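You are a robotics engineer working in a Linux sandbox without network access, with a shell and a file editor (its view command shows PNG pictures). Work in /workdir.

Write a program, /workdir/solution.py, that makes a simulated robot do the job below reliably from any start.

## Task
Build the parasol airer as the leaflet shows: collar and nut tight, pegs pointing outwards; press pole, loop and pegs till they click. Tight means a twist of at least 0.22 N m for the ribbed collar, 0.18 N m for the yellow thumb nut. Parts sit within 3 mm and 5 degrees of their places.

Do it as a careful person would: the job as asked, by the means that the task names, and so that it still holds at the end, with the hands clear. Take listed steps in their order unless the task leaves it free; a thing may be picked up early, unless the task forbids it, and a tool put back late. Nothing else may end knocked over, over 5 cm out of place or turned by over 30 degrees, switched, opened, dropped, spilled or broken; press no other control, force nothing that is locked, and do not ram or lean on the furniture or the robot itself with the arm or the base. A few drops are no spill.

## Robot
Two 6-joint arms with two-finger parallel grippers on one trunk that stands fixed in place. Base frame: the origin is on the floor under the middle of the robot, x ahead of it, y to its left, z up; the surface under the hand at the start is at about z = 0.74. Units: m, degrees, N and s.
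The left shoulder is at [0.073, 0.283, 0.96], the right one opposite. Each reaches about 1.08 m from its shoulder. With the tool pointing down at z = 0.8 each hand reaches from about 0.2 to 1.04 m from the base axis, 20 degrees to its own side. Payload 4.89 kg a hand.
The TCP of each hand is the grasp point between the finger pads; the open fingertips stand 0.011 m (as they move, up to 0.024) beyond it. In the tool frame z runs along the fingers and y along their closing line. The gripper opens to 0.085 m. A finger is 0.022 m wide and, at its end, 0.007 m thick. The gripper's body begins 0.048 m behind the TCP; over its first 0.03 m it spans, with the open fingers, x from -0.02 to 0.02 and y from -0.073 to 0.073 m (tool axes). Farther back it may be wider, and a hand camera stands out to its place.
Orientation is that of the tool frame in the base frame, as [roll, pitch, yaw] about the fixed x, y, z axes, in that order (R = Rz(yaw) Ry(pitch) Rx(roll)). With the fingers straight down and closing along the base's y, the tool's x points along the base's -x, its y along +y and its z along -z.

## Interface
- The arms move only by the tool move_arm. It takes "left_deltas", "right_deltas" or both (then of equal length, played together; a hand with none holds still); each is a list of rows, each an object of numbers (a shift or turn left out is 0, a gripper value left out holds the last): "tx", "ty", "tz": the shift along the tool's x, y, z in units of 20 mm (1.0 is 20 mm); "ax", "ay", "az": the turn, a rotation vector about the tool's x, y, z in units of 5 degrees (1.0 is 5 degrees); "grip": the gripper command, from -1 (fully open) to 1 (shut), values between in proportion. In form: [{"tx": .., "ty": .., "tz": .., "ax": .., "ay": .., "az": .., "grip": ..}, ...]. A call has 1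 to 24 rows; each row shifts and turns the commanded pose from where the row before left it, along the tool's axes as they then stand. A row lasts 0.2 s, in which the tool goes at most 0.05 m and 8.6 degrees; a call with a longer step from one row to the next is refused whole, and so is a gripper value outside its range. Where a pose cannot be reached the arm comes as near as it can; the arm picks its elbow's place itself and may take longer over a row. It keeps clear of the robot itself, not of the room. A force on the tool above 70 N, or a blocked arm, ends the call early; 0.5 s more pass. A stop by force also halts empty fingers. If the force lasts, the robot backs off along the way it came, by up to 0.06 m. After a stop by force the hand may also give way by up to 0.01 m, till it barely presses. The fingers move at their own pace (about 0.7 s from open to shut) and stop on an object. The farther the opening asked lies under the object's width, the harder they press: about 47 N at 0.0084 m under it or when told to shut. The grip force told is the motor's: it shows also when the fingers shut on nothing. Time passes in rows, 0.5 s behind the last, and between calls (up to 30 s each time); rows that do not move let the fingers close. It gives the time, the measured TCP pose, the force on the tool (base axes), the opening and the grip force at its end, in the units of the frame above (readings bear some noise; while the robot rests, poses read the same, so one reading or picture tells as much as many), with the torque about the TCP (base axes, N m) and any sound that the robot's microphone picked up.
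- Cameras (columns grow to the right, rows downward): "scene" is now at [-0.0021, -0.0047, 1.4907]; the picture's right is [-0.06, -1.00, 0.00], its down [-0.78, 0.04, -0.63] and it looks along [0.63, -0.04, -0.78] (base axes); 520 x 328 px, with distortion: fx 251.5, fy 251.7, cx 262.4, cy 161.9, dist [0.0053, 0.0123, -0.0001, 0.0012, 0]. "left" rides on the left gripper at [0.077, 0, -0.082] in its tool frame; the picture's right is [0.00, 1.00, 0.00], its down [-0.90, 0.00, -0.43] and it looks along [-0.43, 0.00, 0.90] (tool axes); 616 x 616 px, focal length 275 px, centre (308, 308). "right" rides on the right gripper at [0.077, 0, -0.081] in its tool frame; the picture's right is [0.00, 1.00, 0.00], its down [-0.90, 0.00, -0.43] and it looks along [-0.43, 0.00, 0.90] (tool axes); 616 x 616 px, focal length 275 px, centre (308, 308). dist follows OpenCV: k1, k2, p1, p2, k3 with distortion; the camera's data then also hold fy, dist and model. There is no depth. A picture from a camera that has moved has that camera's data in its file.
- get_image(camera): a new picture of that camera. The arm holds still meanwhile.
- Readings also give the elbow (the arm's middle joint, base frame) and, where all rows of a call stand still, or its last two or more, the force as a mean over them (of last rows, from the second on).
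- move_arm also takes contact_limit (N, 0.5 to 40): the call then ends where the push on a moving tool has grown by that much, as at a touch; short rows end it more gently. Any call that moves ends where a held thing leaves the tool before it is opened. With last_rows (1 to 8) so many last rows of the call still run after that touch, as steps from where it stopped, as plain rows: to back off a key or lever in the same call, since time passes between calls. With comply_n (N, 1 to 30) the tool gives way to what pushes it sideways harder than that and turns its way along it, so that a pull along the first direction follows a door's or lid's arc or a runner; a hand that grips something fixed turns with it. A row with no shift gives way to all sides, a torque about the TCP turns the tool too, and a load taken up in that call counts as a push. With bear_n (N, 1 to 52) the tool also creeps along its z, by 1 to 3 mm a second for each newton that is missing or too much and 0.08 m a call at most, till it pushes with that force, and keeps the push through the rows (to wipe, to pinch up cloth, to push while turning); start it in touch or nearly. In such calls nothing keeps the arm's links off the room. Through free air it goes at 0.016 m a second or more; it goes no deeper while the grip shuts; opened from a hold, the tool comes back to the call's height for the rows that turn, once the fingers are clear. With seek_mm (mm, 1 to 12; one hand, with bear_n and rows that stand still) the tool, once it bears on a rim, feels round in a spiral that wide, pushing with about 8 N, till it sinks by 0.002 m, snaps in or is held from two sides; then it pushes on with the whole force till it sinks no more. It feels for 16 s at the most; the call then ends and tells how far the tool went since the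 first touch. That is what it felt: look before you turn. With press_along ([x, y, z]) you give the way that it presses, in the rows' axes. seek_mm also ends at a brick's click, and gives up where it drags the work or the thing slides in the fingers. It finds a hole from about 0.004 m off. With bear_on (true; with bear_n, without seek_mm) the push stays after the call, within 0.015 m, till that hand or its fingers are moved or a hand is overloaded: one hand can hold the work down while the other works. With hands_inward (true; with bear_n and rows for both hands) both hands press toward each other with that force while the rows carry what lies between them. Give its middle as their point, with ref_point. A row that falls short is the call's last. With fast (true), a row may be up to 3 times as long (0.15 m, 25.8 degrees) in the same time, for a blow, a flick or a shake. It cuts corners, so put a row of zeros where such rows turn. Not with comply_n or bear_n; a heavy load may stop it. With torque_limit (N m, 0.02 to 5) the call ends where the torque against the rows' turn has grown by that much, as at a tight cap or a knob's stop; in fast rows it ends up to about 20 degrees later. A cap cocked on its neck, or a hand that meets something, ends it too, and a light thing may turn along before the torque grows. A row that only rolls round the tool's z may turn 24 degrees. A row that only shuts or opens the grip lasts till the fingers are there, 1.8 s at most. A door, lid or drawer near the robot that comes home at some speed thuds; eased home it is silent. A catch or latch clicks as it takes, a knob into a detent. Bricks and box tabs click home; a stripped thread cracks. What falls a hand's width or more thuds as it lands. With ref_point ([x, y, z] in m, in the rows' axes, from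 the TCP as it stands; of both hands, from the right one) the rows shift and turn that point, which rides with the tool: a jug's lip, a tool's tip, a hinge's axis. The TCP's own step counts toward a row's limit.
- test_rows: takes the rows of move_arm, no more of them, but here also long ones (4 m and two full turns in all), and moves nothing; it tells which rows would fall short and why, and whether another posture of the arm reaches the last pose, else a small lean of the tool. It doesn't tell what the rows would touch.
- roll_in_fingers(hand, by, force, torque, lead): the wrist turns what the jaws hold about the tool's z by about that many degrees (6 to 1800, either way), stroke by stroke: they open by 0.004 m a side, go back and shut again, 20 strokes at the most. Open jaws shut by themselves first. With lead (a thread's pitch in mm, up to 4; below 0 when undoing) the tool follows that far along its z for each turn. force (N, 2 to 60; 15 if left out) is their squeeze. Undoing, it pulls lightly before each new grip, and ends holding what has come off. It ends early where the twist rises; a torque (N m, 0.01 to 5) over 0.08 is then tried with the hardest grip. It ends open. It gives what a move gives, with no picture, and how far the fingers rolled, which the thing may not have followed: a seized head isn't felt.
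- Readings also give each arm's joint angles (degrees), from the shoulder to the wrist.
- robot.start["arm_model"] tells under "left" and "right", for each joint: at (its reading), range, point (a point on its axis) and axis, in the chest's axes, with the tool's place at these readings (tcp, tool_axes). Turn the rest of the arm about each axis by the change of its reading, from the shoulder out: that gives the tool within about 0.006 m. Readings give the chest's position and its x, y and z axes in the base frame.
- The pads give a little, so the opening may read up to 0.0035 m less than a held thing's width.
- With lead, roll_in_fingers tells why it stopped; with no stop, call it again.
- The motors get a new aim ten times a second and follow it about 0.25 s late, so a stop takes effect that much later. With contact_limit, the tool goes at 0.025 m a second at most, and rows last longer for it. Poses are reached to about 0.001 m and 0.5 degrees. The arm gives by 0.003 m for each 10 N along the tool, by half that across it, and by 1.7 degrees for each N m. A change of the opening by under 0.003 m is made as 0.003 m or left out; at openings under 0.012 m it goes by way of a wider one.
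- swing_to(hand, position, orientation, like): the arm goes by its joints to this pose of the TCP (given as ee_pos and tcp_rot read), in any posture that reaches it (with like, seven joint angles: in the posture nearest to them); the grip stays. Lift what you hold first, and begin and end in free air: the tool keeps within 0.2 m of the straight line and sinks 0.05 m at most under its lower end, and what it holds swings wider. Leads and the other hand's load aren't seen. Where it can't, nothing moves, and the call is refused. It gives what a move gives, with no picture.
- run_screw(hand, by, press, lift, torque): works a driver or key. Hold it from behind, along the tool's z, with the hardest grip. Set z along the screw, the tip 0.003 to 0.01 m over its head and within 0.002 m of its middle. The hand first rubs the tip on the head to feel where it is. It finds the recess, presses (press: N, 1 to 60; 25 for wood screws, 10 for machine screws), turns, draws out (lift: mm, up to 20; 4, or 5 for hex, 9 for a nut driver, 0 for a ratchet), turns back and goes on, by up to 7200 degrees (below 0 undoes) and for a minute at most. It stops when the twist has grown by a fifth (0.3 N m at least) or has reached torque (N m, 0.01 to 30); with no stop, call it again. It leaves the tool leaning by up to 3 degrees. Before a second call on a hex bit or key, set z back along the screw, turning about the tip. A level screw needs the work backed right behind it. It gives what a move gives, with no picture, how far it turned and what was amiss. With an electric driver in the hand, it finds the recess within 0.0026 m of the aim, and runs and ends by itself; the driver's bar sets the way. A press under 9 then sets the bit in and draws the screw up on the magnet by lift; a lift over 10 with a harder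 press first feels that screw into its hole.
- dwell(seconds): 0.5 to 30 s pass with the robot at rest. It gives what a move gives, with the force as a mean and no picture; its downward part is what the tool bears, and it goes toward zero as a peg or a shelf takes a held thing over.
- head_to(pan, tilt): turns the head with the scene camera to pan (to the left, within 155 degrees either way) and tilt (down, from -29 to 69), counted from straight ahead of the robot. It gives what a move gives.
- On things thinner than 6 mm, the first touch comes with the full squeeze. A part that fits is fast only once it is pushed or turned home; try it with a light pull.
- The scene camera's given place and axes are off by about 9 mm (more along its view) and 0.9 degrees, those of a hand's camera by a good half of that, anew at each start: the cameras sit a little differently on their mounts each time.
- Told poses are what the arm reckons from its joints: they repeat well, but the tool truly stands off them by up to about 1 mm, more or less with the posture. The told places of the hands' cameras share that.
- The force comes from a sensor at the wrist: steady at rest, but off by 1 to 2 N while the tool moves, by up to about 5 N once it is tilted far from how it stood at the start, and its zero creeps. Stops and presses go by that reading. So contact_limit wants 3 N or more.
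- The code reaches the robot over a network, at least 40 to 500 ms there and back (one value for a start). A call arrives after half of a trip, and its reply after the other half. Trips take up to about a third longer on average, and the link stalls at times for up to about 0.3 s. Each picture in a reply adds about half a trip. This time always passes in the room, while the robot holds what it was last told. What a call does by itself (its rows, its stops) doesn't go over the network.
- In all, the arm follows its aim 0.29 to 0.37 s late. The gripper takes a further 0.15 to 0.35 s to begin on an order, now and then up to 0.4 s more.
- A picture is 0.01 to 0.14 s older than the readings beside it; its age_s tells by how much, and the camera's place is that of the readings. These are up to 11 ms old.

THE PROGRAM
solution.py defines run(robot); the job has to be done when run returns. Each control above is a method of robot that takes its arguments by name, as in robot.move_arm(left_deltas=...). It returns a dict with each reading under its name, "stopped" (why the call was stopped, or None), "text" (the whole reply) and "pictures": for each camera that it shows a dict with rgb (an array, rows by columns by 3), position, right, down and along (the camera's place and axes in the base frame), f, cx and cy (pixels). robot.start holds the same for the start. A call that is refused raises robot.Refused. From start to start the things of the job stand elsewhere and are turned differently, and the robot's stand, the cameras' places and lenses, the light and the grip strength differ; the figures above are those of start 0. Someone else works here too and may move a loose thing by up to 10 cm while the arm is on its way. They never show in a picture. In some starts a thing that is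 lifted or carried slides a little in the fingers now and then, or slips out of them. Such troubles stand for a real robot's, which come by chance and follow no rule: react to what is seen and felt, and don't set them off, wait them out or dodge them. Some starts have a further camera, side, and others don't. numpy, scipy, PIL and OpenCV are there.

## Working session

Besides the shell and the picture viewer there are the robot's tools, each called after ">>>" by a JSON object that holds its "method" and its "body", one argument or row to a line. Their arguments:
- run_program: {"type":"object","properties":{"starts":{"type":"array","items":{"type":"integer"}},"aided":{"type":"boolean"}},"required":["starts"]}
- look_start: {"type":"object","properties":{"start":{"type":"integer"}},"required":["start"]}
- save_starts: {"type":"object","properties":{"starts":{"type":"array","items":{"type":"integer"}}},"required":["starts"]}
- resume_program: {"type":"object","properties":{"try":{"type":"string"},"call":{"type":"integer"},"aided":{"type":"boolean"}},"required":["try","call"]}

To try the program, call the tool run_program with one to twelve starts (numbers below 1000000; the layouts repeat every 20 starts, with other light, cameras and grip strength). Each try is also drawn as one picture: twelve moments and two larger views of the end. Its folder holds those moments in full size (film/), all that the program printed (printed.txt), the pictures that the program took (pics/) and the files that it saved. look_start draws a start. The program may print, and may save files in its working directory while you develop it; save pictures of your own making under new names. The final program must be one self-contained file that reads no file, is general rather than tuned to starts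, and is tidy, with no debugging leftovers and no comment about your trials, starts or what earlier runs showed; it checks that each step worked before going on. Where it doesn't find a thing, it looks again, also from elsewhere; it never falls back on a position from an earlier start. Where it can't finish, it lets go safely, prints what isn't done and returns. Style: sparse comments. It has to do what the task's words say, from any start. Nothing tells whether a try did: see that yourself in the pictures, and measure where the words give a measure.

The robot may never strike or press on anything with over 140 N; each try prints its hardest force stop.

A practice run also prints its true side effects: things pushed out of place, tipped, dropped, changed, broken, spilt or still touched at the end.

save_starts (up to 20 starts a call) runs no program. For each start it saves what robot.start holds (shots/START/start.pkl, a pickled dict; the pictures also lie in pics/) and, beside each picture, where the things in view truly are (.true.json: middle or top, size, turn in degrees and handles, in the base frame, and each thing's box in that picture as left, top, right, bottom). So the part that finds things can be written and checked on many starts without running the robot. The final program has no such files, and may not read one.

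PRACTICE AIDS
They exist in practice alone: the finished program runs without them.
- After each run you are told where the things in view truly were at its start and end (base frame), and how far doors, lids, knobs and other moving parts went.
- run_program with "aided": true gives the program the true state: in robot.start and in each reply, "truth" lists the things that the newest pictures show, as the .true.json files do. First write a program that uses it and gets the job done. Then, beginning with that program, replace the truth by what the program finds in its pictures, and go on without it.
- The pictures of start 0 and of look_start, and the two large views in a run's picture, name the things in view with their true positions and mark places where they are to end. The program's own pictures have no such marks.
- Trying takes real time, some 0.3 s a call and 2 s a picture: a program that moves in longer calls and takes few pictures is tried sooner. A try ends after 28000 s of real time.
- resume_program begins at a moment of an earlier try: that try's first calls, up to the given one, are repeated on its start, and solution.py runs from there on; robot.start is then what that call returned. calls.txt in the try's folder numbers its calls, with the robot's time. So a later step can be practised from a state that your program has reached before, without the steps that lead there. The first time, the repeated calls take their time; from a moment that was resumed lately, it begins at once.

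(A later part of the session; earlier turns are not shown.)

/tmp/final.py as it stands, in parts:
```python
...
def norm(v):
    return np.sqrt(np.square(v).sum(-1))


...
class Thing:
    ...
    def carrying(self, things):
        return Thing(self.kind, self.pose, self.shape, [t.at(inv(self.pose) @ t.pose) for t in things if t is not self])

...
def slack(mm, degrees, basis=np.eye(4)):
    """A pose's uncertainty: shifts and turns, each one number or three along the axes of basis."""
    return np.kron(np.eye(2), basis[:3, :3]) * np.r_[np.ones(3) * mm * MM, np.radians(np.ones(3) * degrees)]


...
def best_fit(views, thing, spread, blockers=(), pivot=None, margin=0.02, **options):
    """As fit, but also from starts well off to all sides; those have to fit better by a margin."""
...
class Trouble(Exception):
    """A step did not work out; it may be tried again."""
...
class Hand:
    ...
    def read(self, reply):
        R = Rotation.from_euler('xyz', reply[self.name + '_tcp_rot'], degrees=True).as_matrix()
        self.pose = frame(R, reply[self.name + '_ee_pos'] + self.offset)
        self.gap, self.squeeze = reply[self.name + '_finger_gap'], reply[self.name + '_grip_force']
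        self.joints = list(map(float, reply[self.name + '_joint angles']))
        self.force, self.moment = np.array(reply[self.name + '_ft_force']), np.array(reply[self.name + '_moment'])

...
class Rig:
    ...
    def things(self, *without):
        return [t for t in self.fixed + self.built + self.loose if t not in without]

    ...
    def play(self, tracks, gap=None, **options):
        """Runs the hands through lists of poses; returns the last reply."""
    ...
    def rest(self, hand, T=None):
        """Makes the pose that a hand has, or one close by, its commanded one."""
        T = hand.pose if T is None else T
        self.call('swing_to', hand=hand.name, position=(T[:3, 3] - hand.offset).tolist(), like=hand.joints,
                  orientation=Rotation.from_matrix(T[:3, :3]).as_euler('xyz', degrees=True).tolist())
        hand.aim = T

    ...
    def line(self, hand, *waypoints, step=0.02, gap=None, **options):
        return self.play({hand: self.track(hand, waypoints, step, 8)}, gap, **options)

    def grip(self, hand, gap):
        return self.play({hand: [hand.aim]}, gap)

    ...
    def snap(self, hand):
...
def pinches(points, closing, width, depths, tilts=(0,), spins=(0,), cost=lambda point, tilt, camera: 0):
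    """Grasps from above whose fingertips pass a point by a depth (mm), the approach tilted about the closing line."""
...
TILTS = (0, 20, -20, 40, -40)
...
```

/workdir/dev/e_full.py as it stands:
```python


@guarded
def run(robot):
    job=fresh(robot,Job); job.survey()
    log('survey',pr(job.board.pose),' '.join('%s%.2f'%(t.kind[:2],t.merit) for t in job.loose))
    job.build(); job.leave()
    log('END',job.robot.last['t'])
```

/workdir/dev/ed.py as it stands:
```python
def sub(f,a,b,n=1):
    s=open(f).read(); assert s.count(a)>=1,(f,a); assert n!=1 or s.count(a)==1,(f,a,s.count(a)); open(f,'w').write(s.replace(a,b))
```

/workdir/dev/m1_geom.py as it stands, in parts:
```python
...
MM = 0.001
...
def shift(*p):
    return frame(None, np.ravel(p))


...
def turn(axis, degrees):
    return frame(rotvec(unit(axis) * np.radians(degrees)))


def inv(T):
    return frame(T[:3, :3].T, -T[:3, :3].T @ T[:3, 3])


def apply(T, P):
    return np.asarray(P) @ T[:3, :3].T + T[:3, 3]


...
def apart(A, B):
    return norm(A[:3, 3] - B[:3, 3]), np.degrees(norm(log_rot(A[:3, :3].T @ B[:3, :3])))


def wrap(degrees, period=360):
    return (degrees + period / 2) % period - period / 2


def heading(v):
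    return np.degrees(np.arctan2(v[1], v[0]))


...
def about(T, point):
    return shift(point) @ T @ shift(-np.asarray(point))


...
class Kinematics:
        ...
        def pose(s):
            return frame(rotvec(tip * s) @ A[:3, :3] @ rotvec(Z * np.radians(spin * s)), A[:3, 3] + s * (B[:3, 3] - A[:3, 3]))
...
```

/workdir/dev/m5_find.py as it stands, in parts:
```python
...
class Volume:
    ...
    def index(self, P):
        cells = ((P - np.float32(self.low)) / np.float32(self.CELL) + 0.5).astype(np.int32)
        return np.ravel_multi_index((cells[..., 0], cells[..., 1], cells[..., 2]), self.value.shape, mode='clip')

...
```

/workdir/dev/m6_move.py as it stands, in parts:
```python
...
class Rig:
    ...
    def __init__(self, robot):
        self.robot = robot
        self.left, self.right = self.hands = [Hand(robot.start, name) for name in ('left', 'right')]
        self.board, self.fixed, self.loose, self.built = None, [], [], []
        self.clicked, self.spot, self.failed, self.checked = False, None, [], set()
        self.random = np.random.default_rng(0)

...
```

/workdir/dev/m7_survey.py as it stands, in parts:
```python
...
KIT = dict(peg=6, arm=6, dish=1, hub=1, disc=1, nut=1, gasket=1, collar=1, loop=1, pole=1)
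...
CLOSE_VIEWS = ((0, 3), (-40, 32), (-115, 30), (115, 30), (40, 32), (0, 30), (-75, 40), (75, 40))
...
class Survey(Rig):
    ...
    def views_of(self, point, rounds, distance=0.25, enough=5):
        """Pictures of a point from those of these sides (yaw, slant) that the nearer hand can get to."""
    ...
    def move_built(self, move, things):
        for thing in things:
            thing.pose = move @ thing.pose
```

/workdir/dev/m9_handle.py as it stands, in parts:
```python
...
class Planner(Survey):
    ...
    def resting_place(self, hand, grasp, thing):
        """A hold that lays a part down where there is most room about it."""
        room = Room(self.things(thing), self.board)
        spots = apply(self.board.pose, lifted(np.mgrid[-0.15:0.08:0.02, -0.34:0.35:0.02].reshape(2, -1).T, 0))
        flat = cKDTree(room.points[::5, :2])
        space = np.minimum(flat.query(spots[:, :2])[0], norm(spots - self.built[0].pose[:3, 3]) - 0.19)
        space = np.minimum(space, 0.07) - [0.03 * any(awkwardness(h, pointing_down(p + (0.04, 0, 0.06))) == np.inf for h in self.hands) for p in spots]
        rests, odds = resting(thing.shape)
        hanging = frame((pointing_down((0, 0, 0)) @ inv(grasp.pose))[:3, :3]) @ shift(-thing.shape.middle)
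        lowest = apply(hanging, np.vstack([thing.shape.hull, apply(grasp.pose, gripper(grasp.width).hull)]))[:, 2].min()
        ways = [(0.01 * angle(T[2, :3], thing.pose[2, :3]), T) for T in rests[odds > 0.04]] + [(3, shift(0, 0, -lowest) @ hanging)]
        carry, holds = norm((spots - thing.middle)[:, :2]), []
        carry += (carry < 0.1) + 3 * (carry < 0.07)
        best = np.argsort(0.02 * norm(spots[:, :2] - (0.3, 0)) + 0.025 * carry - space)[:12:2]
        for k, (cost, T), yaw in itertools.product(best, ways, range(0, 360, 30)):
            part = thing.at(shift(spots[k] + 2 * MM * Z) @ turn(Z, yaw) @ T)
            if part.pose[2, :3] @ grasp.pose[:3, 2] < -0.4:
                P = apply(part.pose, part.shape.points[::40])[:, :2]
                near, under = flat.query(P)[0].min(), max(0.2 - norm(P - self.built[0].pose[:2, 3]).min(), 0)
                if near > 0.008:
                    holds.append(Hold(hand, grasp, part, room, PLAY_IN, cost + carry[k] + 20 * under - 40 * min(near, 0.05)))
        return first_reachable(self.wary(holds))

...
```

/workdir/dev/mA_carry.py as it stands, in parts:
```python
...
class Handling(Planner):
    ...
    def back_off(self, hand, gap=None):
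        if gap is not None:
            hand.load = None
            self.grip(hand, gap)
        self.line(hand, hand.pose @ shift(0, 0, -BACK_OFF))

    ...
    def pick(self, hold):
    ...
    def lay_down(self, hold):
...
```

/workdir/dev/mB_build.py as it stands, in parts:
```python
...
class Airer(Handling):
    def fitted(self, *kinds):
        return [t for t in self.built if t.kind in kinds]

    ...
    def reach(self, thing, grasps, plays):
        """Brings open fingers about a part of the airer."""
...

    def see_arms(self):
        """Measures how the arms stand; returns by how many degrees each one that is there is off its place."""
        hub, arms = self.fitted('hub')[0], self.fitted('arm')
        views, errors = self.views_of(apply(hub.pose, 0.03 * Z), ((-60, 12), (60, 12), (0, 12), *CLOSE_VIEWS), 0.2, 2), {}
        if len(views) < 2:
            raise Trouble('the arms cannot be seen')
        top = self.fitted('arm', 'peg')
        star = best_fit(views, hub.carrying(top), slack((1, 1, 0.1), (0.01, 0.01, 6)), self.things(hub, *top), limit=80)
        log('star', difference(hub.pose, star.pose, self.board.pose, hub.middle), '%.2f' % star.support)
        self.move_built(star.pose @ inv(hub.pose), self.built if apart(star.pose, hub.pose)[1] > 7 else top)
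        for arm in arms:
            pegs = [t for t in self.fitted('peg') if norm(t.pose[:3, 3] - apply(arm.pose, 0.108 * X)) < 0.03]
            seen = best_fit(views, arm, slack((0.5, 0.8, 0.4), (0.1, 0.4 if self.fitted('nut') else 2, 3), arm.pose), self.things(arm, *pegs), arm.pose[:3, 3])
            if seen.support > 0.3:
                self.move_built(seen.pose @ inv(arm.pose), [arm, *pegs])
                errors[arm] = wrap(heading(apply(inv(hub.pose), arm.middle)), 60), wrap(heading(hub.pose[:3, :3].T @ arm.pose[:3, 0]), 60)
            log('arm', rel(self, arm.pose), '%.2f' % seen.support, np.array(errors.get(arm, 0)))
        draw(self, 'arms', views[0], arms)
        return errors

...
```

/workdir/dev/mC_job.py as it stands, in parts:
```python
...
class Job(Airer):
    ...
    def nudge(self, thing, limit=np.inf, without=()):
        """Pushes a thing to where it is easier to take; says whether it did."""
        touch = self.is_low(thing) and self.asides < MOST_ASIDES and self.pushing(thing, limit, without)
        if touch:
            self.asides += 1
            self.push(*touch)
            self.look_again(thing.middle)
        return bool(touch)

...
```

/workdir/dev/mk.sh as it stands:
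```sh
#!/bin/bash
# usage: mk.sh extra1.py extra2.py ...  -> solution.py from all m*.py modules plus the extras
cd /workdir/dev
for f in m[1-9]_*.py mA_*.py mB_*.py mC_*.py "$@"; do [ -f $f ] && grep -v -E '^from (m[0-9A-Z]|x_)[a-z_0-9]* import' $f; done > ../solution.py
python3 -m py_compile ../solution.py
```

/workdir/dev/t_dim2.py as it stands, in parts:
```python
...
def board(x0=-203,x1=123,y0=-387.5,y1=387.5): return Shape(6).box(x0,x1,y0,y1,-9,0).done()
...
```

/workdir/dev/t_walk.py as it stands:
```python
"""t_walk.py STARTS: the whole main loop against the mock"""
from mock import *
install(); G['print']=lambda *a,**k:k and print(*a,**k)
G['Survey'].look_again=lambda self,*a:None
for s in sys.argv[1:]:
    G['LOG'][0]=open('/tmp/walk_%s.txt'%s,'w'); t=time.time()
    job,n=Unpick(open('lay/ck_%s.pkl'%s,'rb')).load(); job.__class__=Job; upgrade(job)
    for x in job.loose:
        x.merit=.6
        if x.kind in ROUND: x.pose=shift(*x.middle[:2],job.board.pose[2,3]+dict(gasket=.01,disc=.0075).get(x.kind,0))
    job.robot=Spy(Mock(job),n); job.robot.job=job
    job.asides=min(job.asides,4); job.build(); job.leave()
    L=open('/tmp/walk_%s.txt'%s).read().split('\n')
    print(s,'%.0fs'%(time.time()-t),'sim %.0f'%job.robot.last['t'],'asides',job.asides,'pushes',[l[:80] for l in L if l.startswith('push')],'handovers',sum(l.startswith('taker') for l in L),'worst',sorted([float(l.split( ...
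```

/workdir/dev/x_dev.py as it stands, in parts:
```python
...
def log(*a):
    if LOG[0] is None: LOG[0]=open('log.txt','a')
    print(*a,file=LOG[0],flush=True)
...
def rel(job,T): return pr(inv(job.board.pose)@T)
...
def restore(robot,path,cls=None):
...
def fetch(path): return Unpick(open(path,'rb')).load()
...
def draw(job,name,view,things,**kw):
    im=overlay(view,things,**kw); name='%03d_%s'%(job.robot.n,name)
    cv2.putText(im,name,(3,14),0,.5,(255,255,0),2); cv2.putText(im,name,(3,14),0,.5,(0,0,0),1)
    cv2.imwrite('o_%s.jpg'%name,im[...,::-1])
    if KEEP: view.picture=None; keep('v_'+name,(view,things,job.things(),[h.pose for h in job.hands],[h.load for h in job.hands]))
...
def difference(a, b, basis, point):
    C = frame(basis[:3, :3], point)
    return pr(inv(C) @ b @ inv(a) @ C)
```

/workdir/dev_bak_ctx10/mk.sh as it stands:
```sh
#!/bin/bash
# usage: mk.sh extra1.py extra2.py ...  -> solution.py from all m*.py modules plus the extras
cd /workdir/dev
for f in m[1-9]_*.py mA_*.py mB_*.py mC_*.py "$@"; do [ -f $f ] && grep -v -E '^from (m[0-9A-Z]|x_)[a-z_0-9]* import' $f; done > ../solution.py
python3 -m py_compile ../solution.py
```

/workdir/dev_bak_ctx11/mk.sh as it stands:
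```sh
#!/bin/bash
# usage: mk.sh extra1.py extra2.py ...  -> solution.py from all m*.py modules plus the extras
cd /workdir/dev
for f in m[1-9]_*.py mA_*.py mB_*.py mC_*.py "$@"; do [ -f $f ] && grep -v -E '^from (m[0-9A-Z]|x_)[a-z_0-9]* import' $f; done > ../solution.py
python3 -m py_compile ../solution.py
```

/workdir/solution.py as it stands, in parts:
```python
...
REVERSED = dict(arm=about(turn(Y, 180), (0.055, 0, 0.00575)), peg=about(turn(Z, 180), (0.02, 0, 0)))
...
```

```bash
cd /workdir/dev && python3 - <<'E'
from ed import sub
sub('m9_handle.py', "        carry += (carry < 0.1) + 3 * (carry < 0.07)\n", """        cleared = norm((spots[:, None] - [thing.middle, *self.cleared[-3:]])[..., :2]).min(1)
        carry += (cleared < 0.1) + 2 * (cleared < 0.07)
""")
sub('m6_move.py', "self.clicked, self.spot, self.failed, self.checked = False, None, [], set()", "self.clicked, self.spot, self.failed, self.cleared, self.checked = False, None, [], [], set()")
sub('mC_job.py', '''            self.asides += 1
            self.lay_down(self.fetch(holds))
''', '''            self.asides += 1
            self.cleared.append(pick.part.middle)
            self.lay_down(self.fetch(holds))
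''')
E
grep -n "^def upgrade" -A8 x_dev.py | cut -c1-200; sed -i "/^def upgrade(job):/a\\    job.__dict__.setdefault('cleared',[])" x_dev.py; ./mk.sh x_dev.py e_full.py; (timeout 560 python3 t_walk.py a > /tmp/w1.txt 2>&1 & timeout 560 python3 t_walk.py 14 > /tmp/w2.txt 2>&1; wait); tail -n 12 /tmp/w1.txt /tmp/w2.txt | cut -c1-100; grep -E "^(plan|push|TROUBLE)" /tmp/walk_a.txt | cut -c1-60 | tail -n +8; grep -c TROUBLE /tmp/walk_14.txt; grep -h -B9 -A1 "TROUBLE" ../runs/045_start93/log.txt | grep -E "^(plan|pre|TROUBLE|#.*n1 )" | cut -c1-170
```

```text
64:def upgrade(job):
65-    for k,v in dict(asides=0,troubled=False,checked=set(),clicked=False,spot=None,failed=[],random=np.random.default_rng(0)).items(): job.__dict__.setdefault(k,v)
66-    for t in job.things()+[job.board]+[h.load for h in job.hands if h.load]:
67-        for k,v in dict(riders=(),merit=.5,covered={},home=True).items(): t.__dict__.setdefault(k,v)
68-        t.grasps=None; t.shape=SHAPES[t.kind]
69-def fresh(robot,cls):
70-    spy=Spy(robot); job=cls(spy); spy.job=job; return job
71-def keep(name,obj):
72-    with open(name+'.pkl','wb') as f: Pick(f).dump(obj)
==> /tmp/w1.txt <==
a 177s sim 828 asides 13 pushes ['push peg (-152.6 290.4 17.8) (80.5 0.0 30.0) (0.0 16.0 0.0) left (

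==> /tmp/w2.txt <==
14 122s sim 989 asides 4 pushes ['push peg (-77.2 210.2 16.2) (81.0 0.7 32.4) (3.8 -87.9 0.0) left (
push peg (-152.6 290.4 17.8) (80.5 0.0 30.0) (0.0 16.0 0.0) 
push peg (-152.6 306.4 17.8) (80.5 0.0 30.0) (0.0 56.0 0.0) 
plan arm (-15.4 360.6 19.3) (1.8 0.0 -0.0) left 0.67 w10 o26
push peg (-54.4 259.2 6.6) (81.1 -31.9 46.2) (-24.0 -21.2 0.
push peg (-78.4 238.1 6.6) (81.1 -31.9 46.2) (10.6 -12.0 0.0
push peg (-67.8 226.1 6.6) (81.1 -31.9 46.2) (-15.7 -3.2 0.0
push peg (-83.5 222.9 6.6) (81.1 -31.9 46.2) (-10.6 12.0 0.0
plan peg (-94.0 234.9 6.6) (81.1 -31.9 46.2) left 2.73 w13 o
plan arm (-152.0 187.6 5.6) (95.6 -1.5 109.1) left 1.18 w12 
plan disc (-166.8 -250.3 7.5) (-0.0 -0.0 -0.0) right 0.14 w5
plan nut (-157.9 -330.7 0.0) (-0.0 -0.0 -0.0) right 0.29 w32
plan loop (-33.4 -261.1 11.2) (99.3 2.3 94.6) right 1.12 w17
plan peg (-91.1 240.3 6.4) (80.8 -32.7 -147.9) left 1.83 w13
plan peg (-90.0 -237.1 63.3) (-0.0 0.0 90.0) right 0.63 w14 
plan peg (-152.6 -169.6 17.8) (80.5 0.0 30.0) right 0.21 w13
plan peg (-152.6 362.4 17.8) (80.5 0.0 30.0) left 0.21 w13 o
plan peg (111.3 195.0 7.6) (81.3 1.2 -19.7) left 0.60 w13 o2
plan peg (-171.8 -190.2 14.0) (121.1 -0.0 -90.0) right 0.26 
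0
plan arm (140.2 200.8 -3.7) (86.4 -3.1 -88.2) left 0.76 w12 o28 (138.9 108.8 26.7) (-176.4 0.0 91.6) | left 0.86 w12 o26 (-21.3 240.0 154.1) (-135.0 0.0 154.8) | right 0.
pre arm (1.3 -1.1 -0.0) (1.1 0.1 0.5) 0.76 161
#163 t417 n1  L p(141.1 108.5 26.8) e(0.9 0.5 0.9) 0.5 F(-0 1 2) M(-0.09 0.00 -0.01) g0.0/33 row 1 (left hand): the held thing left the tool; the commanded pose is now th
#165 t419 n1  L p(141.2 108.5 27.0) e(0.1 0.0 0.2) 0.1 F(-0 0 1) M(-0.08 -0.07 -0.01) g28.0/0 
TROUBLE Trouble('the fingers did not close on the arm') 
plan arm (-74.0 139.6 5.0) (91.6 -1.3 83.4) left 3.12 w12 o19 (-53.7 213.6 31.7) (-165.4 0.0 83.4) | left 0.64 w12 o26 (-53.5 -210.3 103.5) (141.5 0.0 49.8) | right 0.61 
#188 t470 n1  L p(-84.3 240.5 166.8) e(-0.3 -0.2 -0.6) 0.3 F(0 0 0) M(-0.01 0.07 0.00) g20.0/0 
pre arm (-0.0 -0.2 0.0) (0.4 -0.5 -0.1) 0.77 161
#192 t479 n1  L p(-53.3 212.5 34.9) e(1.0 -0.7 3.0) 0.1 F(-0 1 2) M(-0.12 -0.04 0.00) g0.0/35 row 1 (left hand): the held thing left the tool; the commanded pose is now t
#194 t481 n1  L p(-53.3 212.5 35.0) e(0.0 0.0 0.1) 0.0 F(-0 1 0) M(-0.15 -0.02 0.01) g20.0/0 
TROUBLE Trouble('the fingers did not close on the arm') 
plan arm (-75.6 139.8 5.0) (91.5 -1.0 84.6) left 3.02 w12 o23 (-55.3 230.5 31.7) (-165.5 0.0 84.7) | left 0.64 w12 o26 (-48.2 -204.0 103.5) (141.5 0.0 49.8) | right 0.61 
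#207 t512 n1  L p(-99.7 175.3 167.7) e(0.1 0.2 0.3) 0.2 F(0 0 -0) M(-0.03 0.06 -0.02) g23.2/0 
pre arm (0.1 0.2 0.0) (0.5 -0.4 -0.1) 0.71 165
#211 t521 n1  L p(-55.7 229.7 36.0) e(0.2 -0.8 4.0) 0.1 F(0 1 2) M(-0.10 0.02 0.00) g0.0/32 row 1 (left hand): the held thing left the tool; the commanded pose is now the
#213 t523 n1  L p(-55.4 229.6 36.0) e(0.3 -0.1 0.0) 0.1 F(0 1 0) M(-0.13 0.01 0.00) g24.0/0 
TROUBLE Trouble('the fingers did not close on the arm') 
```

```bash
cd /workdir/dev
python3 final.py && cd .. && python3 -m pyflakes solution.py 2>/dev/null | head; sed -n 1,24p solution.py; grep -n "#" solution.py | grep -v -- "# ------" | cut -c1-170; grep -n -E "print\(|open\(|pickle|log\(|truth|draw\(|checkpoint|traceback" solution.py | cut -c1-150; awk 'length>150' solution.py | wc -l; python3 -c "import solution"
```

```text
lines 2548 longest 162
unused: ['run'] []
undefined: set()
"""Builds the parasol airer: finds each part with the hand cameras, regrips it if need be, fits it and checks it."""
import contextlib
import copy
import itertools
import re

import cv2
import numpy as np
from scipy import ndimage
from scipy.spatial import ConvexHull, cKDTree
from scipy.spatial.transform import Rotation

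MM = 0.001
X, Y, Z = np.eye(3)


# ---------------------------------------------------------------- poses (4 x 4 matrices)

def unit(v):
    v = np.asarray(v, float)
    return v / np.maximum(norm(v), 1e-12)[..., None]


def norm(v):
1544:                    if thing.kind == 'loop':  # fingertips ride over round wire unless they reach well past its middle
1720:        if thing.kind == 'gasket' and abs(thing.pose[2, 2]) < 0.98:  # it may be wedged, and a light grip would slide off
2057:CLICKS = dict(pole=(0, 0, 0.2055), loop=(0, 0, 0.0468), peg=(0.002, 0, 0.012))  # where to press each
2058:THREADS = dict(collar=(2, 0.38), nut=(1.25, 0.32))  # pitch in mm, twist in N m
2059:THREAD_START = 6.2  # mm over the seat
2060:PIN_LENGTH = 9.5  # mm; an arm held by the wrong end stands on its pin
2305:        if snug and thing.pose[2, 3] > seat + 0.003:  # too early: the thread may be crossed
2289:            print(f'The {thing.kind} sits in its place and was pressed hard, but no click was heard.')
2526:                print(f'Hitch: {trouble}')
2537:                print(f'Not done: {kind} ({short} of {KIT[kind]})')
2545:        print(f'Nothing is done: {trouble}')
3
```

>>> {"method": "run_program", "body": {
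  "starts": [104,101,119,114]
}}

```text
start 104: the program ran to its end; ended at 1999 s after 869 calls; force stops 0; side effects: none; picture: runs/046_start104/film.png
truly, at the start (base frame, m): drip dish middle [0.77, -0.385, 0.758], turned -90.0 degrees; dish gasket middle [0.635, -0.435, 0.761], turned -90.0 degrees; slotted hub middle [0.575, -0.255, 0.76], turned -90.0 degrees; airer arm middle [0.775, 0.272, 0.77], turned 0.0 degrees; airer arm middle [0.775, 0.235, 0.77], turned 0.0 degrees; airer arm middle [0.775, 0.198, 0.77], turned 0.0 degrees; airer arm middle [0.775, 0.161, 0.77], turned 0.0 degrees; airer arm middle [0.566, 0.151, 0.755], turned 109.0 degrees; airer arm middle [0.775, 0.087, 0.77], turned 0.0 degrees; clamp disc middle [0.567, -0.34, 0.761], turned -90.0 degrees; ribbed collar middle [0.695, -0.231, 0.757], turned 15.0 degrees; six-sided pole middle [0.57, -0.093, 0.769], turned 97.0 degrees; clip-on peg middle [0.672, 0.196, 0.754], turned 48.0 degrees; clip-on peg middle [0.627, 0.236, 0.795], turned -180.0 degrees; clip-on peg middle [0.678, 0.27, 0.756], turned -164.0 degrees; clip-on peg middle [0.602, 0.128, 0.757], turned -26.0 degrees
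truly, at the end (base frame, m): drip dish middle [0.736, -0.092, 0.776], turned -97.0 degrees; dish gasket middle [0.737, -0.09, 0.772], turned -90.0 degrees; slotted hub middle [0.736, -0.091, 0.914], turned -91.0 degrees; airer arm middle [0.672, -0.129, 0.927], turned -148.0 degrees; airer arm middle [0.801, -0.054, 0.927], turned 29.0 degrees; airer arm middle [0.738, -0.016, 0.927], turned 88.0 degrees; airer arm middle [0.735, -0.165, 0.927], turned -91.0 degrees; airer arm middle [0.671, -0.053, 0.927], turned 150.0 degrees; airer arm middle [0.799, -0.13, 0.927], turned -31.0 degrees; clamp disc middle [0.735, -0.092, 0.941], turned -109.0 degrees; ribbed collar middle [0.736, -0.091, 0.783], turned 8.0 degrees; six-sided pole middle [0.736, -0.091, 0.87], turned -30.0 degrees; clip-on peg middle [0.744, 0.046, 0.911], turned 88.0 degrees; clip-on peg middle [0.73, -0.228, 0.911], turned -91.0 degrees; clip-on peg middle [0.859, -0.026, 0.912], turned 29.0 degrees; clip-on peg middle [0.619, -0.018, 0.911], turned 151.0 degrees
Hitch: the peg is not where it was

start 101: the program ran to its end; ended at 2020 s after 797 calls; force stops 0; side effects: none; picture: runs/046_start101/film.png
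truly, at the start (base frame, m): drip dish middle [0.77, -0.285, 0.758], turned -90.0 degrees; dish gasket middle [0.635, -0.335, 0.761], turned -90.0 degrees; slotted hub middle [0.601, -0.162, 0.76], turned -164.0 degrees; airer arm middle [0.547, 0.236, 0.755], turned 74.0 degrees; airer arm middle [0.775, 0.335, 0.77], turned 0.0 degrees; airer arm middle [0.775, 0.298, 0.77], turned 0.0 degrees; airer arm middle [0.775, 0.261, 0.77], turned 0.0 degrees; airer arm middle [0.677, 0.22, 0.761], turned -92.0 degrees; airer arm middle [0.815, 0.157, 0.756], turned -174.0 degrees; clamp disc middle [0.567, -0.24, 0.761], turned -90.0 degrees; ribbed collar middle [0.805, -0.123, 0.757], turned 66.0 degrees; six-sided pole middle [0.57, 0.007, 0.769], turned 97.0 degrees; clip-on peg middle [0.84, 0.218, 0.756], turned -1.0 degrees; clip-on peg middle [0.545, 0.386, 0.756], turned -144.0 degrees; clip-on peg middle [0.678, 0.321, 0.762], turned -125.0 degrees; clip-on peg middle [0.627, 0.26, 0.795], turned -180.0 degrees
truly, at the end (base frame, m): drip dish middle [0.736, 0.008, 0.776], turned -88.0 degrees; dish gasket middle [0.737, 0.007, 0.772], turned -93.0 degrees; slotted hub middle [0.736, 0.007, 0.914], turned -152.0 degrees; airer arm middle [0.738, 0.082, 0.927], turned 89.0 degrees; airer arm middle [0.8, 0.046, 0.927], turned 33.0 degrees; airer arm middle [0.737, -0.068, 0.927], turned -89.0 degrees; airer arm middle [0.802, -0.029, 0.927], turned -27.0 degrees; airer arm middle [0.674, 0.048, 0.927], turned 146.0 degrees; airer arm middle [0.67, -0.027, 0.927], turned -153.0 degrees; clamp disc middle [0.736, 0.006, 0.941], turned -102.0 degrees; ribbed collar middle [0.737, 0.007, 0.783], turned 60.0 degrees; six-sided pole middle [0.737, 0.007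, 0.87], turned -32.0 degrees; clip-on peg middle [0.624, 0.086, 0.911], turned 147.0 degrees; clip-on peg middle [0.612, -0.052, 0.911], turned -152.0 degrees; clip-on peg middle [0.743, 0.145, 0.911], turned 92.0 degrees; clip-on peg middle [0.735, -0.13, 0.911], turned -86.0 degrees
Hitch: the peg is not where it was

start 119: the program ran to its end; ended at 1667 s after 777 calls; force stops 0; side effects: none; picture: runs/046_start119/film.png
truly, at the start (base frame, m): drip dish middle [0.783, -0.327, 0.758], turned -61.0 degrees; dish gasket middle [0.635, -0.385, 0.761], turned -90.0 degrees; slotted hub middle [0.575, -0.205, 0.76], turned -90.0 degrees; airer arm middle [0.775, 0.322, 0.77], turned 0.0 degrees; airer arm middle [0.775, 0.285, 0.77], turned 0.0 degrees; airer arm middle [0.775, 0.248, 0.77], turned 0.0 degrees; airer arm middle [0.775, 0.211, 0.77], turned 0.0 degrees; airer arm middle [0.571, 0.131, 0.755], turned 104.0 degrees; airer arm middle [0.803, 0.132, 0.77], turned -25.0 degrees; clamp disc middle [0.567, -0.29, 0.761], turned -90.0 degrees; ribbed collar middle [0.64, -0.295, 0.757], turned -90.0 degrees; six-sided pole middle [0.57, -0.043, 0.769], turned 97.0 degrees; clip-on peg middle [0.683, 0.275, 0.756], turned 177.0 degrees; clip-on peg middle [0.605, 0.272, 0.756], turned 154.0 degrees; clip-on peg middle [0.67, 0.201, 0.758], turned 70.0 degrees; clip-on peg middle [0.562, 0.309, 0.756], turned 15.0 degrees
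truly, at the end (base frame, m): drip dish middle [0.735, -0.046, 0.776], turned -66.0 degrees; dish gasket middle [0.736, -0.045, 0.772], turned -88.0 degrees; slotted hub middle [0.735, -0.045, 0.914], turned -90.0 degrees; airer arm middle [0.799, -0.006, 0.927], turned 32.0 degrees; airer arm middle [0.67, -0.081, 0.927], turned -152.0 degrees; airer arm middle [0.735, -0.12, 0.927], turned -91.0 degrees; airer arm middle [0.736, 0.029, 0.927], turned 90.0 degrees; airer arm middle [0.672, -0.006, 0.927], turned 148.0 degrees; airer arm middle [0.801, -0.08, 0.927], turned -27.0 degrees; clamp disc middle [0.734, -0.045, 0.941], turned -99.0 degrees; ribbed collar middle [0.735, -0.045, 0.783], turned -98.0 degrees; six-sided pole middle [0.735, -0.045, 0.87], turned -29.0 degrees; clip-on peg middle [0.74, 0.092, 0.911], turned 93.0 degrees; clip-on peg middle [0.613, -0.107, 0.911], turned -152.0 degrees; clip-on peg middle [0.621, 0.031, 0.911], turned 148.0 degrees; clip-on peg middle [0.73, -0.182, 0.911], turned -91.0 degrees
Hitch: the collar is not where it was

start 114: the program ran to its end; ended at 1767 s after 788 calls; force stops 0; side effects: none; picture: runs/046_start114/film.png
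truly, at the start (base frame, m): drip dish middle [0.757, -0.406, 0.758], turned -81.0 degrees; dish gasket middle [0.535, -0.435, 0.761], turned -90.0 degrees; slotted hub middle [0.475, -0.255, 0.76], turned -90.0 degrees; airer arm middle [0.66, 0.277, 0.754], turned 95.0 degrees; airer arm middle [0.675, 0.235, 0.77], turned 0.0 degrees; airer arm middle [0.675, 0.198, 0.77], turned 0.0 degrees; airer arm middle [0.675, 0.161, 0.77], turned 0.0 degrees; airer arm middle [0.675, 0.124, 0.77], turned 0.0 degrees; airer arm middle [0.675, 0.087, 0.77], turned 0.0 degrees; clamp disc middle [0.467, -0.34, 0.761], turned -90.0 degrees; ribbed collar middle [0.579, -0.34, 0.757], turned 52.0 degrees; six-sided pole middle [0.47, -0.093, 0.769], turned 98.0 degrees; clip-on peg middle [0.512, 0.267, 0.756], turned -115.0 degrees; clip-on peg middle [0.583, 0.215, 0.756], turned 11.0 degrees; clip-on peg middle [0.553, 0.147, 0.756], turned 32.0 degrees; clip-on peg middle [0.446, 0.206, 0.756], turned 110.0 degrees
truly, at the end (base frame, m): drip dish middle [0.639, -0.092, 0.776], turned -79.0 degrees; dish gasket middle [0.641, -0.091, 0.772], turned -93.0 degrees; slotted hub middle [0.64, -0.092, 0.914], turned -91.0 degrees; airer arm middle [0.574, -0.058, 0.927], turned 155.0 degrees; airer arm middle [0.705, -0.128, 0.927], turned -28.0 degrees; airer arm middle [0.636, -0.018, 0.927], turned 95.0 degrees; airer arm middle [0.641, -0.166, 0.927], turned -89.0 degrees; airer arm middle [0.576, -0.131, 0.927], turned -147.0 degrees; airer arm middle [0.702, -0.052, 0.927], turned 34.0 degrees; clamp disc middle [0.641, -0.092, 0.941], turned -87.0 degrees; ribbed collar middle [0.64, -0.092, 0.783], turned 51.0 degrees; six-sided pole middle [0.64, -0.092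, 0.87], turned -34.0 degrees; clip-on peg middle [0.635, 0.045, 0.911], turned 96.0 degrees; clip-on peg middle [0.757, -0.02, 0.911], turned 34.0 degrees; clip-on peg middle [0.521, -0.161, 0.911], turned -147.0 degrees; clip-on peg middle [0.759, -0.161, 0.911], turned -29.0 degrees
Hitch: the arm slipped in the fingers
```

```bash
cd /workdir; cp solution.py solution_046.py; ls runs/046_start114 | head; for s in 86 95 98; do echo == $s; grep -E "^(star|arm |tight|plan (disc|nut|loop))" runs/045_start$s/log.txt | cut -c1-100; done | head -90
```

```text
calls.txt
film
film.png
pics
printed.txt
solution.py
== 86
tight True 0.3
plan loop (-68.0 -154.9 10.1) (-97.5 -0.2 11.5) right 0.90 w35 o51 (-74.3 -124.7 26.4) (-179.8 -0.0 
star (0.1 0.4 -0.0) (-0.0 -0.0 0.5) 0.42
arm (16.7 -8.6 176.0) (-0.0 3.2 -28.0) 0.57 [1.31 0.67]
arm (0.1 -19.2 176.0) (-0.0 3.4 -88.2) 0.75 [0.62 0.47]
arm (15.8 10.5 176.1) (-0.0 2.8 32.0) 0.53 [0.99 0.66]
arm (-16.6 -10.3 176.0) (0.0 2.8 -148.0) 0.58 [0.74 0.66]
arm (-0.4 19.7 176.0) (-0.0 2.8 91.9) 0.67 [-0.04  0.65]
arm (-17.4 9.4 175.9) (0.0 2.9 151.9) 0.55 [0.14 0.57]
plan disc (-167.6 -249.6 7.5) (-0.0 0.0 0.0) right 0.13 w57 o73 (-167.6 -249.6 28.3) (-180.0 -0.0 -1
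plan nut (-180.2 -366.3 0.0) (0.0 -0.0 -153.2) right 0.29 w32 o48 (-180.2 -366.3 26.1) (-180.0 0.0 1
tight True 0.0
star (-0.3 0.1 0.0) (-0.0 -0.0 -0.8) 0.38
arm (16.6 -8.4 176.4) (-0.0 2.1 -29.2) 0.44 [ 0.23 -0.52]
arm (0.6 -19.4 176.2) (-0.1 2.2 -89.8) 0.72 [-0.43 -1.12]
arm (16.3 10.2 176.4) (-0.0 1.6 31.2) 0.44 [-0.06 -0.08]
arm (-16.8 -10.2 176.4) (-0.0 1.3 -149.8) 0.56 [-0.62 -1.06]
arm (-0.3 20.4 176.2) (0.0 1.8 91.4) 0.64 [-0.28  0.15]
arm (-17.6 9.8 176.5) (0.0 1.4 151.6) 0.45 [-0.02  0.27]
plan loop (-73.4 -239.7 11.3) (-99.9 -0.3 -89.5) right 0.69 w17 o33 (-72.9 -239.6 27.3) (-179.7 0.0 
star (-0.2 -0.1 0.0) (-0.0 0.0 -1.0) 0.28
arm (17.4 -12.8 176.3) (-0.1 1.3 -33.6) 0.57 [-5.38 -4.92]
arm (-1.2 -21.0 176.2) (-0.2 2.2 -94.8) 0.64 [-5.58 -6.14]
arm (19.7 8.8 176.5) (-0.1 1.6 26.1) 0.47 [-5.49 -5.16]
arm (-15.0 -8.2 176.4) (-0.0 1.3 -153.1) 0.47 [-4.28 -4.43]
arm (1.5 19.4 176.2) (-0.0 1.8 86.5) 0.62 [-5.13 -4.84]
arm (-16.8 9.6 176.5) (0.0 1.4 146.3) 0.47 [-4.31 -4.96]
star (0.0 -0.2 -0.0) (-0.0 0.0 -0.7) 0.38
arm (16.0 -11.8 176.0) (0.0 -0.8 -28.6) 0.57 [-1.62  0.06]
arm (-1.0 -20.1 176.1) (-0.0 -0.9 -88.7) 0.70 [-1.05 -0.04]
arm (17.4 8.0 176.2) (0.0 -1.0 31.6) 0.50 [-1.25  0.27]
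arm (-17.0 -9.8 176.0) (0.0 0.0 -148.8) 0.51 [-0.63 -0.05]
arm (1.0 18.5 176.0) (0.0 0.8 91.5) 0.68 [-1.04  0.24]
arm (-16.7 9.7 176.0) (0.0 -0.8 150.9) 0.48 [-0.98 -0.38]
== 95
tight True 0.4
star (0.9 -1.8 -0.0) (-0.0 -0.0 -0.2) 0.50
arm (17.6 -10.1 176.0) (0.0 1.9 -30.1) 0.62 [-0.93 -0.19]
arm (1.1 -20.2 176.0) (0.0 3.1 -90.1) 0.75 [ 0.75 -0.16]
arm (17.8 8.6 175.9) (-0.0 2.2 29.9) 0.70 [-2.11 -0.2 ]
arm (-15.7 -10.3 175.9) (0.0 2.9 -150.1) 0.67 [ 1.51 -0.16]
arm (1.2 18.5 175.9) (0.0 2.5 90.0) 0.75 [-1.07 -0.1 ]
arm (-15.5 9.2 175.9) (0.0 2.3 149.8) 0.59 [ 0.46 -0.24]
plan disc (-167.7 -248.8 7.5) (-0.0 0.0 -0.0) right 0.13 w57 o73 (-167.7 -248.8 28.3) (-180.0 -0.0 1
plan nut (-180.7 -330.6 0.0) (-0.0 0.0 -14.8) right 0.29 w32 o48 (-180.7 -330.6 26.1) (-180.0 -0.0 -
tight True 0.0
star (0.4 -0.8 0.0) (0.0 0.0 -2.1) 0.39
arm (17.9 -11.3 176.3) (-0.0 0.7 -32.4) 0.59 [-3.77 -2.46]
arm (0.9 -21.0 176.2) (0.0 2.0 -91.8) 0.68 [-1.13 -1.9 ]
arm (18.8 8.2 176.2) (-0.0 1.0 26.9) 0.60 [-5.14 -3.15]
arm (-15.6 -10.4 176.5) (0.0 1.3 -152.1) 0.62 [ 0.27 -2.2 ]
arm (1.5 18.6 175.9) (-0.1 1.5 85.2) 0.75 [-4.52 -4.87]
arm (-15.1 8.9 176.5) (-0.0 0.7 147.5) 0.54 [-0.65 -2.58]
star (0.2 -0.2 0.0) (0.0 -0.0 -0.1) 0.51
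arm (16.5 -10.3 176.0) (0.0 -0.1 -28.2) 0.59 [-0.67  1.71]
arm (0.8 -21.3 176.2) (0.0 1.1 -91.7) 0.74 [-1.11 -1.8 ]
arm (18.7 8.6 175.7) (0.0 0.3 31.9) 0.65 [-1.12  1.84]
arm (-16.0 -10.6 176.4) (0.0 1.2 -152.0) 0.66 [ 0.35 -2.1 ]
arm (1.1 20.4 175.8) (-0.0 1.2 90.1) 0.73 [-0.47 -0.02]
arm (-15.0 8.8 176.5) (-0.0 0.7 147.5) 0.59 [-0.59 -2.55]
plan loop (-64.9 -160.8 10.0) (-96.8 -1.9 11.2) right 1.00 w35 o51 (-71.5 -130.5 26.5) (-178.1 -0.0 
star (1.0 -0.9 0.0) (0.0 0.0 -0.5) 0.51
arm (19.2 -13.3 176.0) (0.0 -0.1 -29.6) 0.60 [-1.74  0.32]
arm (2.8 -20.7 176.3) (0.0 0.2 -93.1) 0.62 [-1.38 -3.21]
arm (21.4 6.0 175.7) (-0.0 0.3 30.1) 0.61 [-3.56 -0.03]
arm (-14.2 -12.8 176.3) (0.0 1.2 -152.9) 0.62 [ 0.11 -3.02]
arm (4.2 16.0 175.7) (-0.0 0.3 87.9) 0.71 [-3.86 -2.18]
arm (-12.3 6.9 176.6) (-0.0 0.7 145.8) 0.54 [-2.64 -4.26]
star (-0.1 0.2 0.0) (0.0 -0.0 -0.1) 0.30
arm (17.0 -11.9 176.0) (0.0 0.0 -27.8) 0.57 [-0.35  2.12]
arm (3.4 -19.3 176.0) (0.0 0.0 -91.9) 0.64 [-0.03 -1.99]
arm (20.5 5.8 176.0) (0.0 0.0 32.2) 0.59 [-1.82  2.13]
arm (-13.4 -12.6 175.9) (-0.0 0.2 -152.2) 0.63 [ 0.82 -2.31]
arm (4.0 19.2 176.0) (-0.0 0.9 91.3) 0.72 [-1.04  1.25]
arm (-15.6 8.6 175.8) (-0.0 0.2 149.1) 0.52 [ 0.01 -0.96]
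star (-0.0 0.0 -0.0) (0.0 -0.0 0.0) 0.47
arm (16.9 -12.0 176.0) (0.0 0.0 -27.7) 0.57 [-0.42  2.19]
arm (3.5 -19.3 176.0) (0.0 0.0 -91.9) 0.61 [ 0.02 -2.01]
arm (20.4 5.8 175.9) (0.0 0.1 32.3) 0.59 [-1.75  2.17]
arm (-13.4 -12.7 175.8) (-0.0 0.3 -152.3) 0.61 [ 0.87 -2.4 ]
arm (4.2 18.9 175.9) (-0.0 1.9 91.4) 0.72 [-1.09  1.29]
arm (-15.7 8.6 175.8) (-0.0 0.2 149.1) 0.50 [ 0.07 -0.98]
== 98
tight True 0.2
plan loop (-23.2 -112.6 11.5) (98.8 1.9 74.9) right 0.93 w35 o51 (5.2 -119.8 25.1) (-178.1 0.0 164.9
star (-0.1 -1.0 -0.0) (0.0 -0.0 -0.3) 0.48
arm (17.1 -9.8 176.1) (0.0 3.1 -29.8) 0.59 [-0.89 -0.16]
arm (0.5 -19.8 176.0) (0.0 2.9 -89.9) 0.75 [-0.2 -0.3]
arm (17.2 9.0 176.1) (-0.0 3.0 30.2) 0.60 [-1.31 -0.21]
```

```bash
cd /workdir/dev && python3 - <<'E'
s=open('mB_build.py').read()
a=s.index("    def see_arms(self):")
s=s[:a]+'''    def pegs_on(self, arm):
        return [t for t in self.fitted('peg') if norm(t.pose[:3, 3] - apply(arm.pose, 0.108 * X)) < 0.03]

    def see_arms(self):
        """Measures how the arms stand, and from their roots how the hub does; returns the arms that are there."""
        hub, found = self.fitted('hub')[0], []
        views = self.views_of(apply(hub.pose, 0.03 * Z), ((-60, 12), (60, 12), (0, 12), *CLOSE_VIEWS), 0.2, 2)
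        if len(views) < 2:
            raise Trouble('the arms cannot be seen')
        top = self.fitted('arm', 'peg')
        star = best_fit(views, hub.carrying(top), slack((1, 1, 0.1), (0.01, 0.01, 6)), self.things(hub, *top), limit=80)
        log('star', difference(hub.pose, star.pose, self.board.pose, hub.middle), '%.2f' % star.support)
        self.move_built(star.pose @ inv(hub.pose), self.built if apart(star.pose, hub.pose)[1] > 7 else top)
        for arm, _ in itertools.product(self.fitted('arm'), range(2)):
            group, pitch = [arm, *self.pegs_on(arm)], 0.4 if self.fitted('nut') else 2
            seen = best_fit(views, arm, slack((0.5, 0.8, 0.4), (0.1, pitch, 3), arm.pose), self.things(*group), arm.pose[:3, 3])
            if seen.support > 0.3:
                self.move_built(seen.pose @ inv(arm.pose), group)
                found += [] if arm in found else [arm]
            log('arm', rel(self, arm.pose), '%.2f' % seen.support)
        if len(found) == KIT['arm']:
            roots = apply(inv(hub.pose), np.array([arm.pose[:3, 3] for arm in found]))
            spin = np.mean([wrap(heading(root), 60) for root in roots - roots.mean(0)])
            self.move_built(about(turn(Z, spin), hub.middle), self.fitted('pole', 'hub'))
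        log('hub', rel(self, hub.pose), np.round([self.skew(arm) for arm in found], 1))
        draw(self, 'arms', views[0], found)
        return found

    def skew(self, arm):
        return wrap(heading(self.fitted('hub')[0].pose[:3, :3].T @ arm.pose[:3, 0]), 60)

    def straighten(self, arm):
        """Turns an arm in its slot by closing the fingers lightly where it should stand."""
        group, back = [arm, *self.pegs_on(arm)], about(turn(Z, -self.skew(arm)), arm.pose[:3, 3])
        hand = self.reach(arm, pinches([(80, 0, 5.75)], Y, 10, (4,), TILTS), (40, 30)).hand
        seen = best_fit([self.snap(hand)], arm, slack((0.1, 1.5, 0.2), 0.1, arm.pose), self.things(*group))
        log('beside', difference(arm.pose, seen.pose, arm.pose, arm.middle), '%.2f %.0f' % (seen.support, seen.seen))
        place = shift((seen.middle - arm.middle) * (1, 1, 0) * (seen.support > 0.35)) @ back @ hand.aim
        self.line(hand, place)
        self.grip(hand, 0.0105)
        for _ in range(4):
            lag = (place - hand.pose)[:3, 3] * (1, 1, 0)
            if norm(lag) > 0.6 * MM:
                self.play({hand: [shift(0.8 * lag) @ hand.aim] * 2})
        self.rest(hand)
        self.move_built(back, group)
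        self.back_off(hand, 0.03)

    def straighten_arms(self):
        """Sets right the arms that the nut or the pegs have dragged round."""
        for _ in range(3):
            crooked = [arm for arm in self.see_arms() if abs(self.skew(arm)) > 2]
            for arm in crooked:
                self.straighten(arm)
            if not crooked:
                return
'''
open('mB_build.py','w').write(s)
E
grep -n -E "checkpoint|^tight|^star" ../runs/045_start95/log.txt | grep -B1 -A2 -E "tight|star" | tail -22 | cut -c1-60; cat e7.py | head -20; grep -n "^def restore" -A8 x_dev.py | cut -c1-200; grep -n "^def wrap" -A3 m1_geom.py
```

```text
88:== checkpoint 082 call 82
107:tight True 0.4
110:== checkpoint 097 call 97
136:== checkpoint 118 call 118
--
297:== checkpoint 246 call 246
302:star (0.9 -1.8 -0.0) (-0.0 -0.0 -0.2) 0.50
309:== checkpoint 252 call 252
337:== checkpoint 274 call 274
365:== checkpoint 296 call 296
422:tight True 0.0
425:== checkpoint 331 call 331
430:star (0.4 -0.8 0.0) (0.0 0.0 -2.1) 0.39
463:star (0.2 -0.2 0.0) (0.0 -0.0 -0.1) 0.51
470:== checkpoint 365 call 365
507:== checkpoint 398 call 398
--
773:== checkpoint 646 call 646
777:star (1.0 -0.9 0.0) (0.0 0.0 -0.5) 0.51
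833:star (-0.1 0.2 0.0) (0.0 -0.0 -0.1) 0.30
850:star (-0.0 0.0 -0.0) (0.0 -0.0 0.0) 0.47
864:== checkpoint 721 call 721
@guarded
def run(robot):
    OFF=eval(open('/workdir/dev/off.txt').read())
    for s,c in OFF:
        p='/workdir/runs/%s/ck_%03d.pkl'%(s,c)
        job,n=fetch(p)
        if all(norm(h.pose[:3,3]-h.offset-robot.start[h.name+'_ee_pos'])<.0004 for h in job.hands): break
    job=restore(robot,p,Job); d=np.array([*OFF[s,c],0])*MM; log(p,d)
    start=job.start_gasket
    once=[d]
    def sg(hand,goal):
        start(hand,shift(once.pop() if once else 0*d)@goal); return goal
    job.start_gasket=sg
    if c==59: job.fitted('gasket')[0].home=False
    work=job.work
    def w():
        if job.robot.n>c+170 or any(t.home for t in job.fitted('gasket')): log('END',[t.home for t in job.fitted('gasket')]); return False
        return work()
    job.work=w
    search=job.search; job.search=lambda kinds:search([k for k in kinds if k=='gasket'])
55:def restore(robot,path,cls=None):
56-    job,n=Unpick(open(path,'rb')).load()
57-    if cls: job.__class__=cls
58-    upgrade(job)
59-    job.robot=Spy(robot,n); job.robot.job=job
60-    for h in job.hands:
61-        p=h.pose; h.read(robot.start)
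62-        if apart(p,h.pose)[0]>.001: log('restored',h.name,(h.pose-p)[:3,3]*1000)
63-    return job
72:def wrap(degrees, period=360):
73-    return (degrees + period / 2) % period - period / 2
74-
75-
```

```bash
cd /workdir/dev && cat > e8.py <<'E'
@guarded
def run(robot):
    job=restore(robot,'/workdir/runs/045_start95/ck_331.pkl',Job)
    job.straighten_arms()
    arms=job.fitted('arm')
    real=job.skew
    for arm,d in ((arms[0],3.5),(arms[3],-3.5)):
        job.skew=lambda a:real(a)-d; job.straighten(arm)
    job.skew=real
    job.straighten_arms()
E
./mk.sh x_dev.py e8.py
```

```text
(no output)
```

>>> {"method": "resume_program", "body": {
  "try": "045_start95",
  "call": 331
}}

```text
start 95: the program ran to its end; ended at 1161 s after 70 calls; force stops 0; side effects: none; picture: runs/047_start95/film.png
truly, at the start (base frame, m): drip dish middle [0.62, -0.285, 0.758], turned -90.0 degrees; dish gasket middle [0.485, -0.335, 0.761], turned -90.0 degrees; slotted hub middle [0.589, -0.117, 0.76], turned -167.0 degrees; airer arm middle [0.625, 0.372, 0.77], turned 0.0 degrees; airer arm middle [0.625, 0.335, 0.77], turned 0.0 degrees; airer arm middle [0.625, 0.298, 0.77], turned 0.0 degrees; airer arm middle [0.625, 0.261, 0.77], turned 0.0 degrees; airer arm middle [0.625, 0.224, 0.77], turned 0.0 degrees; airer arm middle [0.574, 0.13, 0.755], turned -9.0 degrees; clamp disc middle [0.417, -0.24, 0.761], turned -90.0 degrees; ribbed collar middle [0.49, -0.245, 0.757], turned -90.0 degrees; six-sided pole middle [0.42, 0.007, 0.769], turned 98.0 degrees; clip-on peg middle [0.521, 0.226, 0.756], turned 157.0 degrees; clip-on peg middle [0.387, 0.23, 0.754], turned 140.0 degrees; clip-on peg middle [0.392, 0.303, 0.75], turned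 -91.0 degrees; clip-on peg middle [0.522, 0.319, 0.756], turned 161.0 degrees
truly, at the end (base frame, m): drip dish middle [0.586, 0.009, 0.776], turned -84.0 degrees; dish gasket middle [0.586, 0.009, 0.772], turned -90.0 degrees; slotted hub middle [0.586, 0.009, 0.914], turned -151.0 degrees; airer arm middle [0.584, -0.065, 0.927], turned -92.0 degrees; airer arm middle [0.652, 0.044, 0.927], turned 27.0 degrees; airer arm middle [0.52, -0.027, 0.927], turned -151.0 degrees; airer arm middle [0.587, 0.084, 0.927], turned 89.0 degrees; airer arm middle [0.523, 0.049, 0.927], turned 148.0 degrees; airer arm middle [0.65, -0.029, 0.927], turned -31.0 degrees; clamp disc middle [0.586, 0.01, 0.941], turned -101.0 degrees; ribbed collar middle [0.586, 0.01, 0.783], turned -98.0 degrees; six-sided pole middle [0.586, 0.01, 0.87], turned -30.0 degrees; clip-on peg middle [0.521, 0.226, 0.756], turned 157.0 degrees; clip-on peg middle [0.387, 0.23, 0.754], turned 140.0 degrees; clip-on peg middle [0.392, 0.303, 0.75], turned -91.0 degrees; clip-on peg middle [0.523, 0.319, 0.756], turned 161.0 degrees
```

```bash
cd /workdir; grep -E "^(hub|beside|Trace|TROUBLE)" $(ls -d runs/047*)/log.txt | cut -c1-140
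```

```text
hub (0.6 1.8 153.8) (-0.0 -0.0 -31.3) [-1.  -0.4 -1.8 -0.7 -3.4 -1.2]
beside (-0.0 0.3 0.0) (0.0 -0.0 0.0) 0.61 106
hub (0.6 1.8 153.8) (-0.0 -0.0 -31.3) [-1.1 -0.5 -1.8 -0.7 -0.4 -1.3]
beside (-0.0 -0.0 -0.0) (-0.0 0.0 -0.0) 0.62 125
beside (-0.0 0.2 0.0) (0.0 -0.0 -0.0) 0.66 107
hub (0.6 1.8 153.8) (-0.0 -0.0 -31.3) [ 3.4 -0.4 -1.7 -3.2 -0.4 -1.2]
beside (0.0 -0.0 -0.0) (0.0 -0.0 -0.0) 0.63 125
beside (-0.0 0.3 0.0) (0.0 -0.0 0.0) 0.68 107
hub (0.6 1.8 153.8) (-0.0 -0.0 -31.3) [ 0.4 -0.5 -1.7 -0.  -0.4 -1.2]
```

```bash
cd /workdir/dev && python3 final.py && cd .. && python3 -c "import solution" && grep -c -E "log\(|draw\(|pickle|checkpoint" solution.py; cp solution.py solution_048.py
```

```text
lines 2562 longest 162
unused: ['run'] []
undefined: set()
0
```

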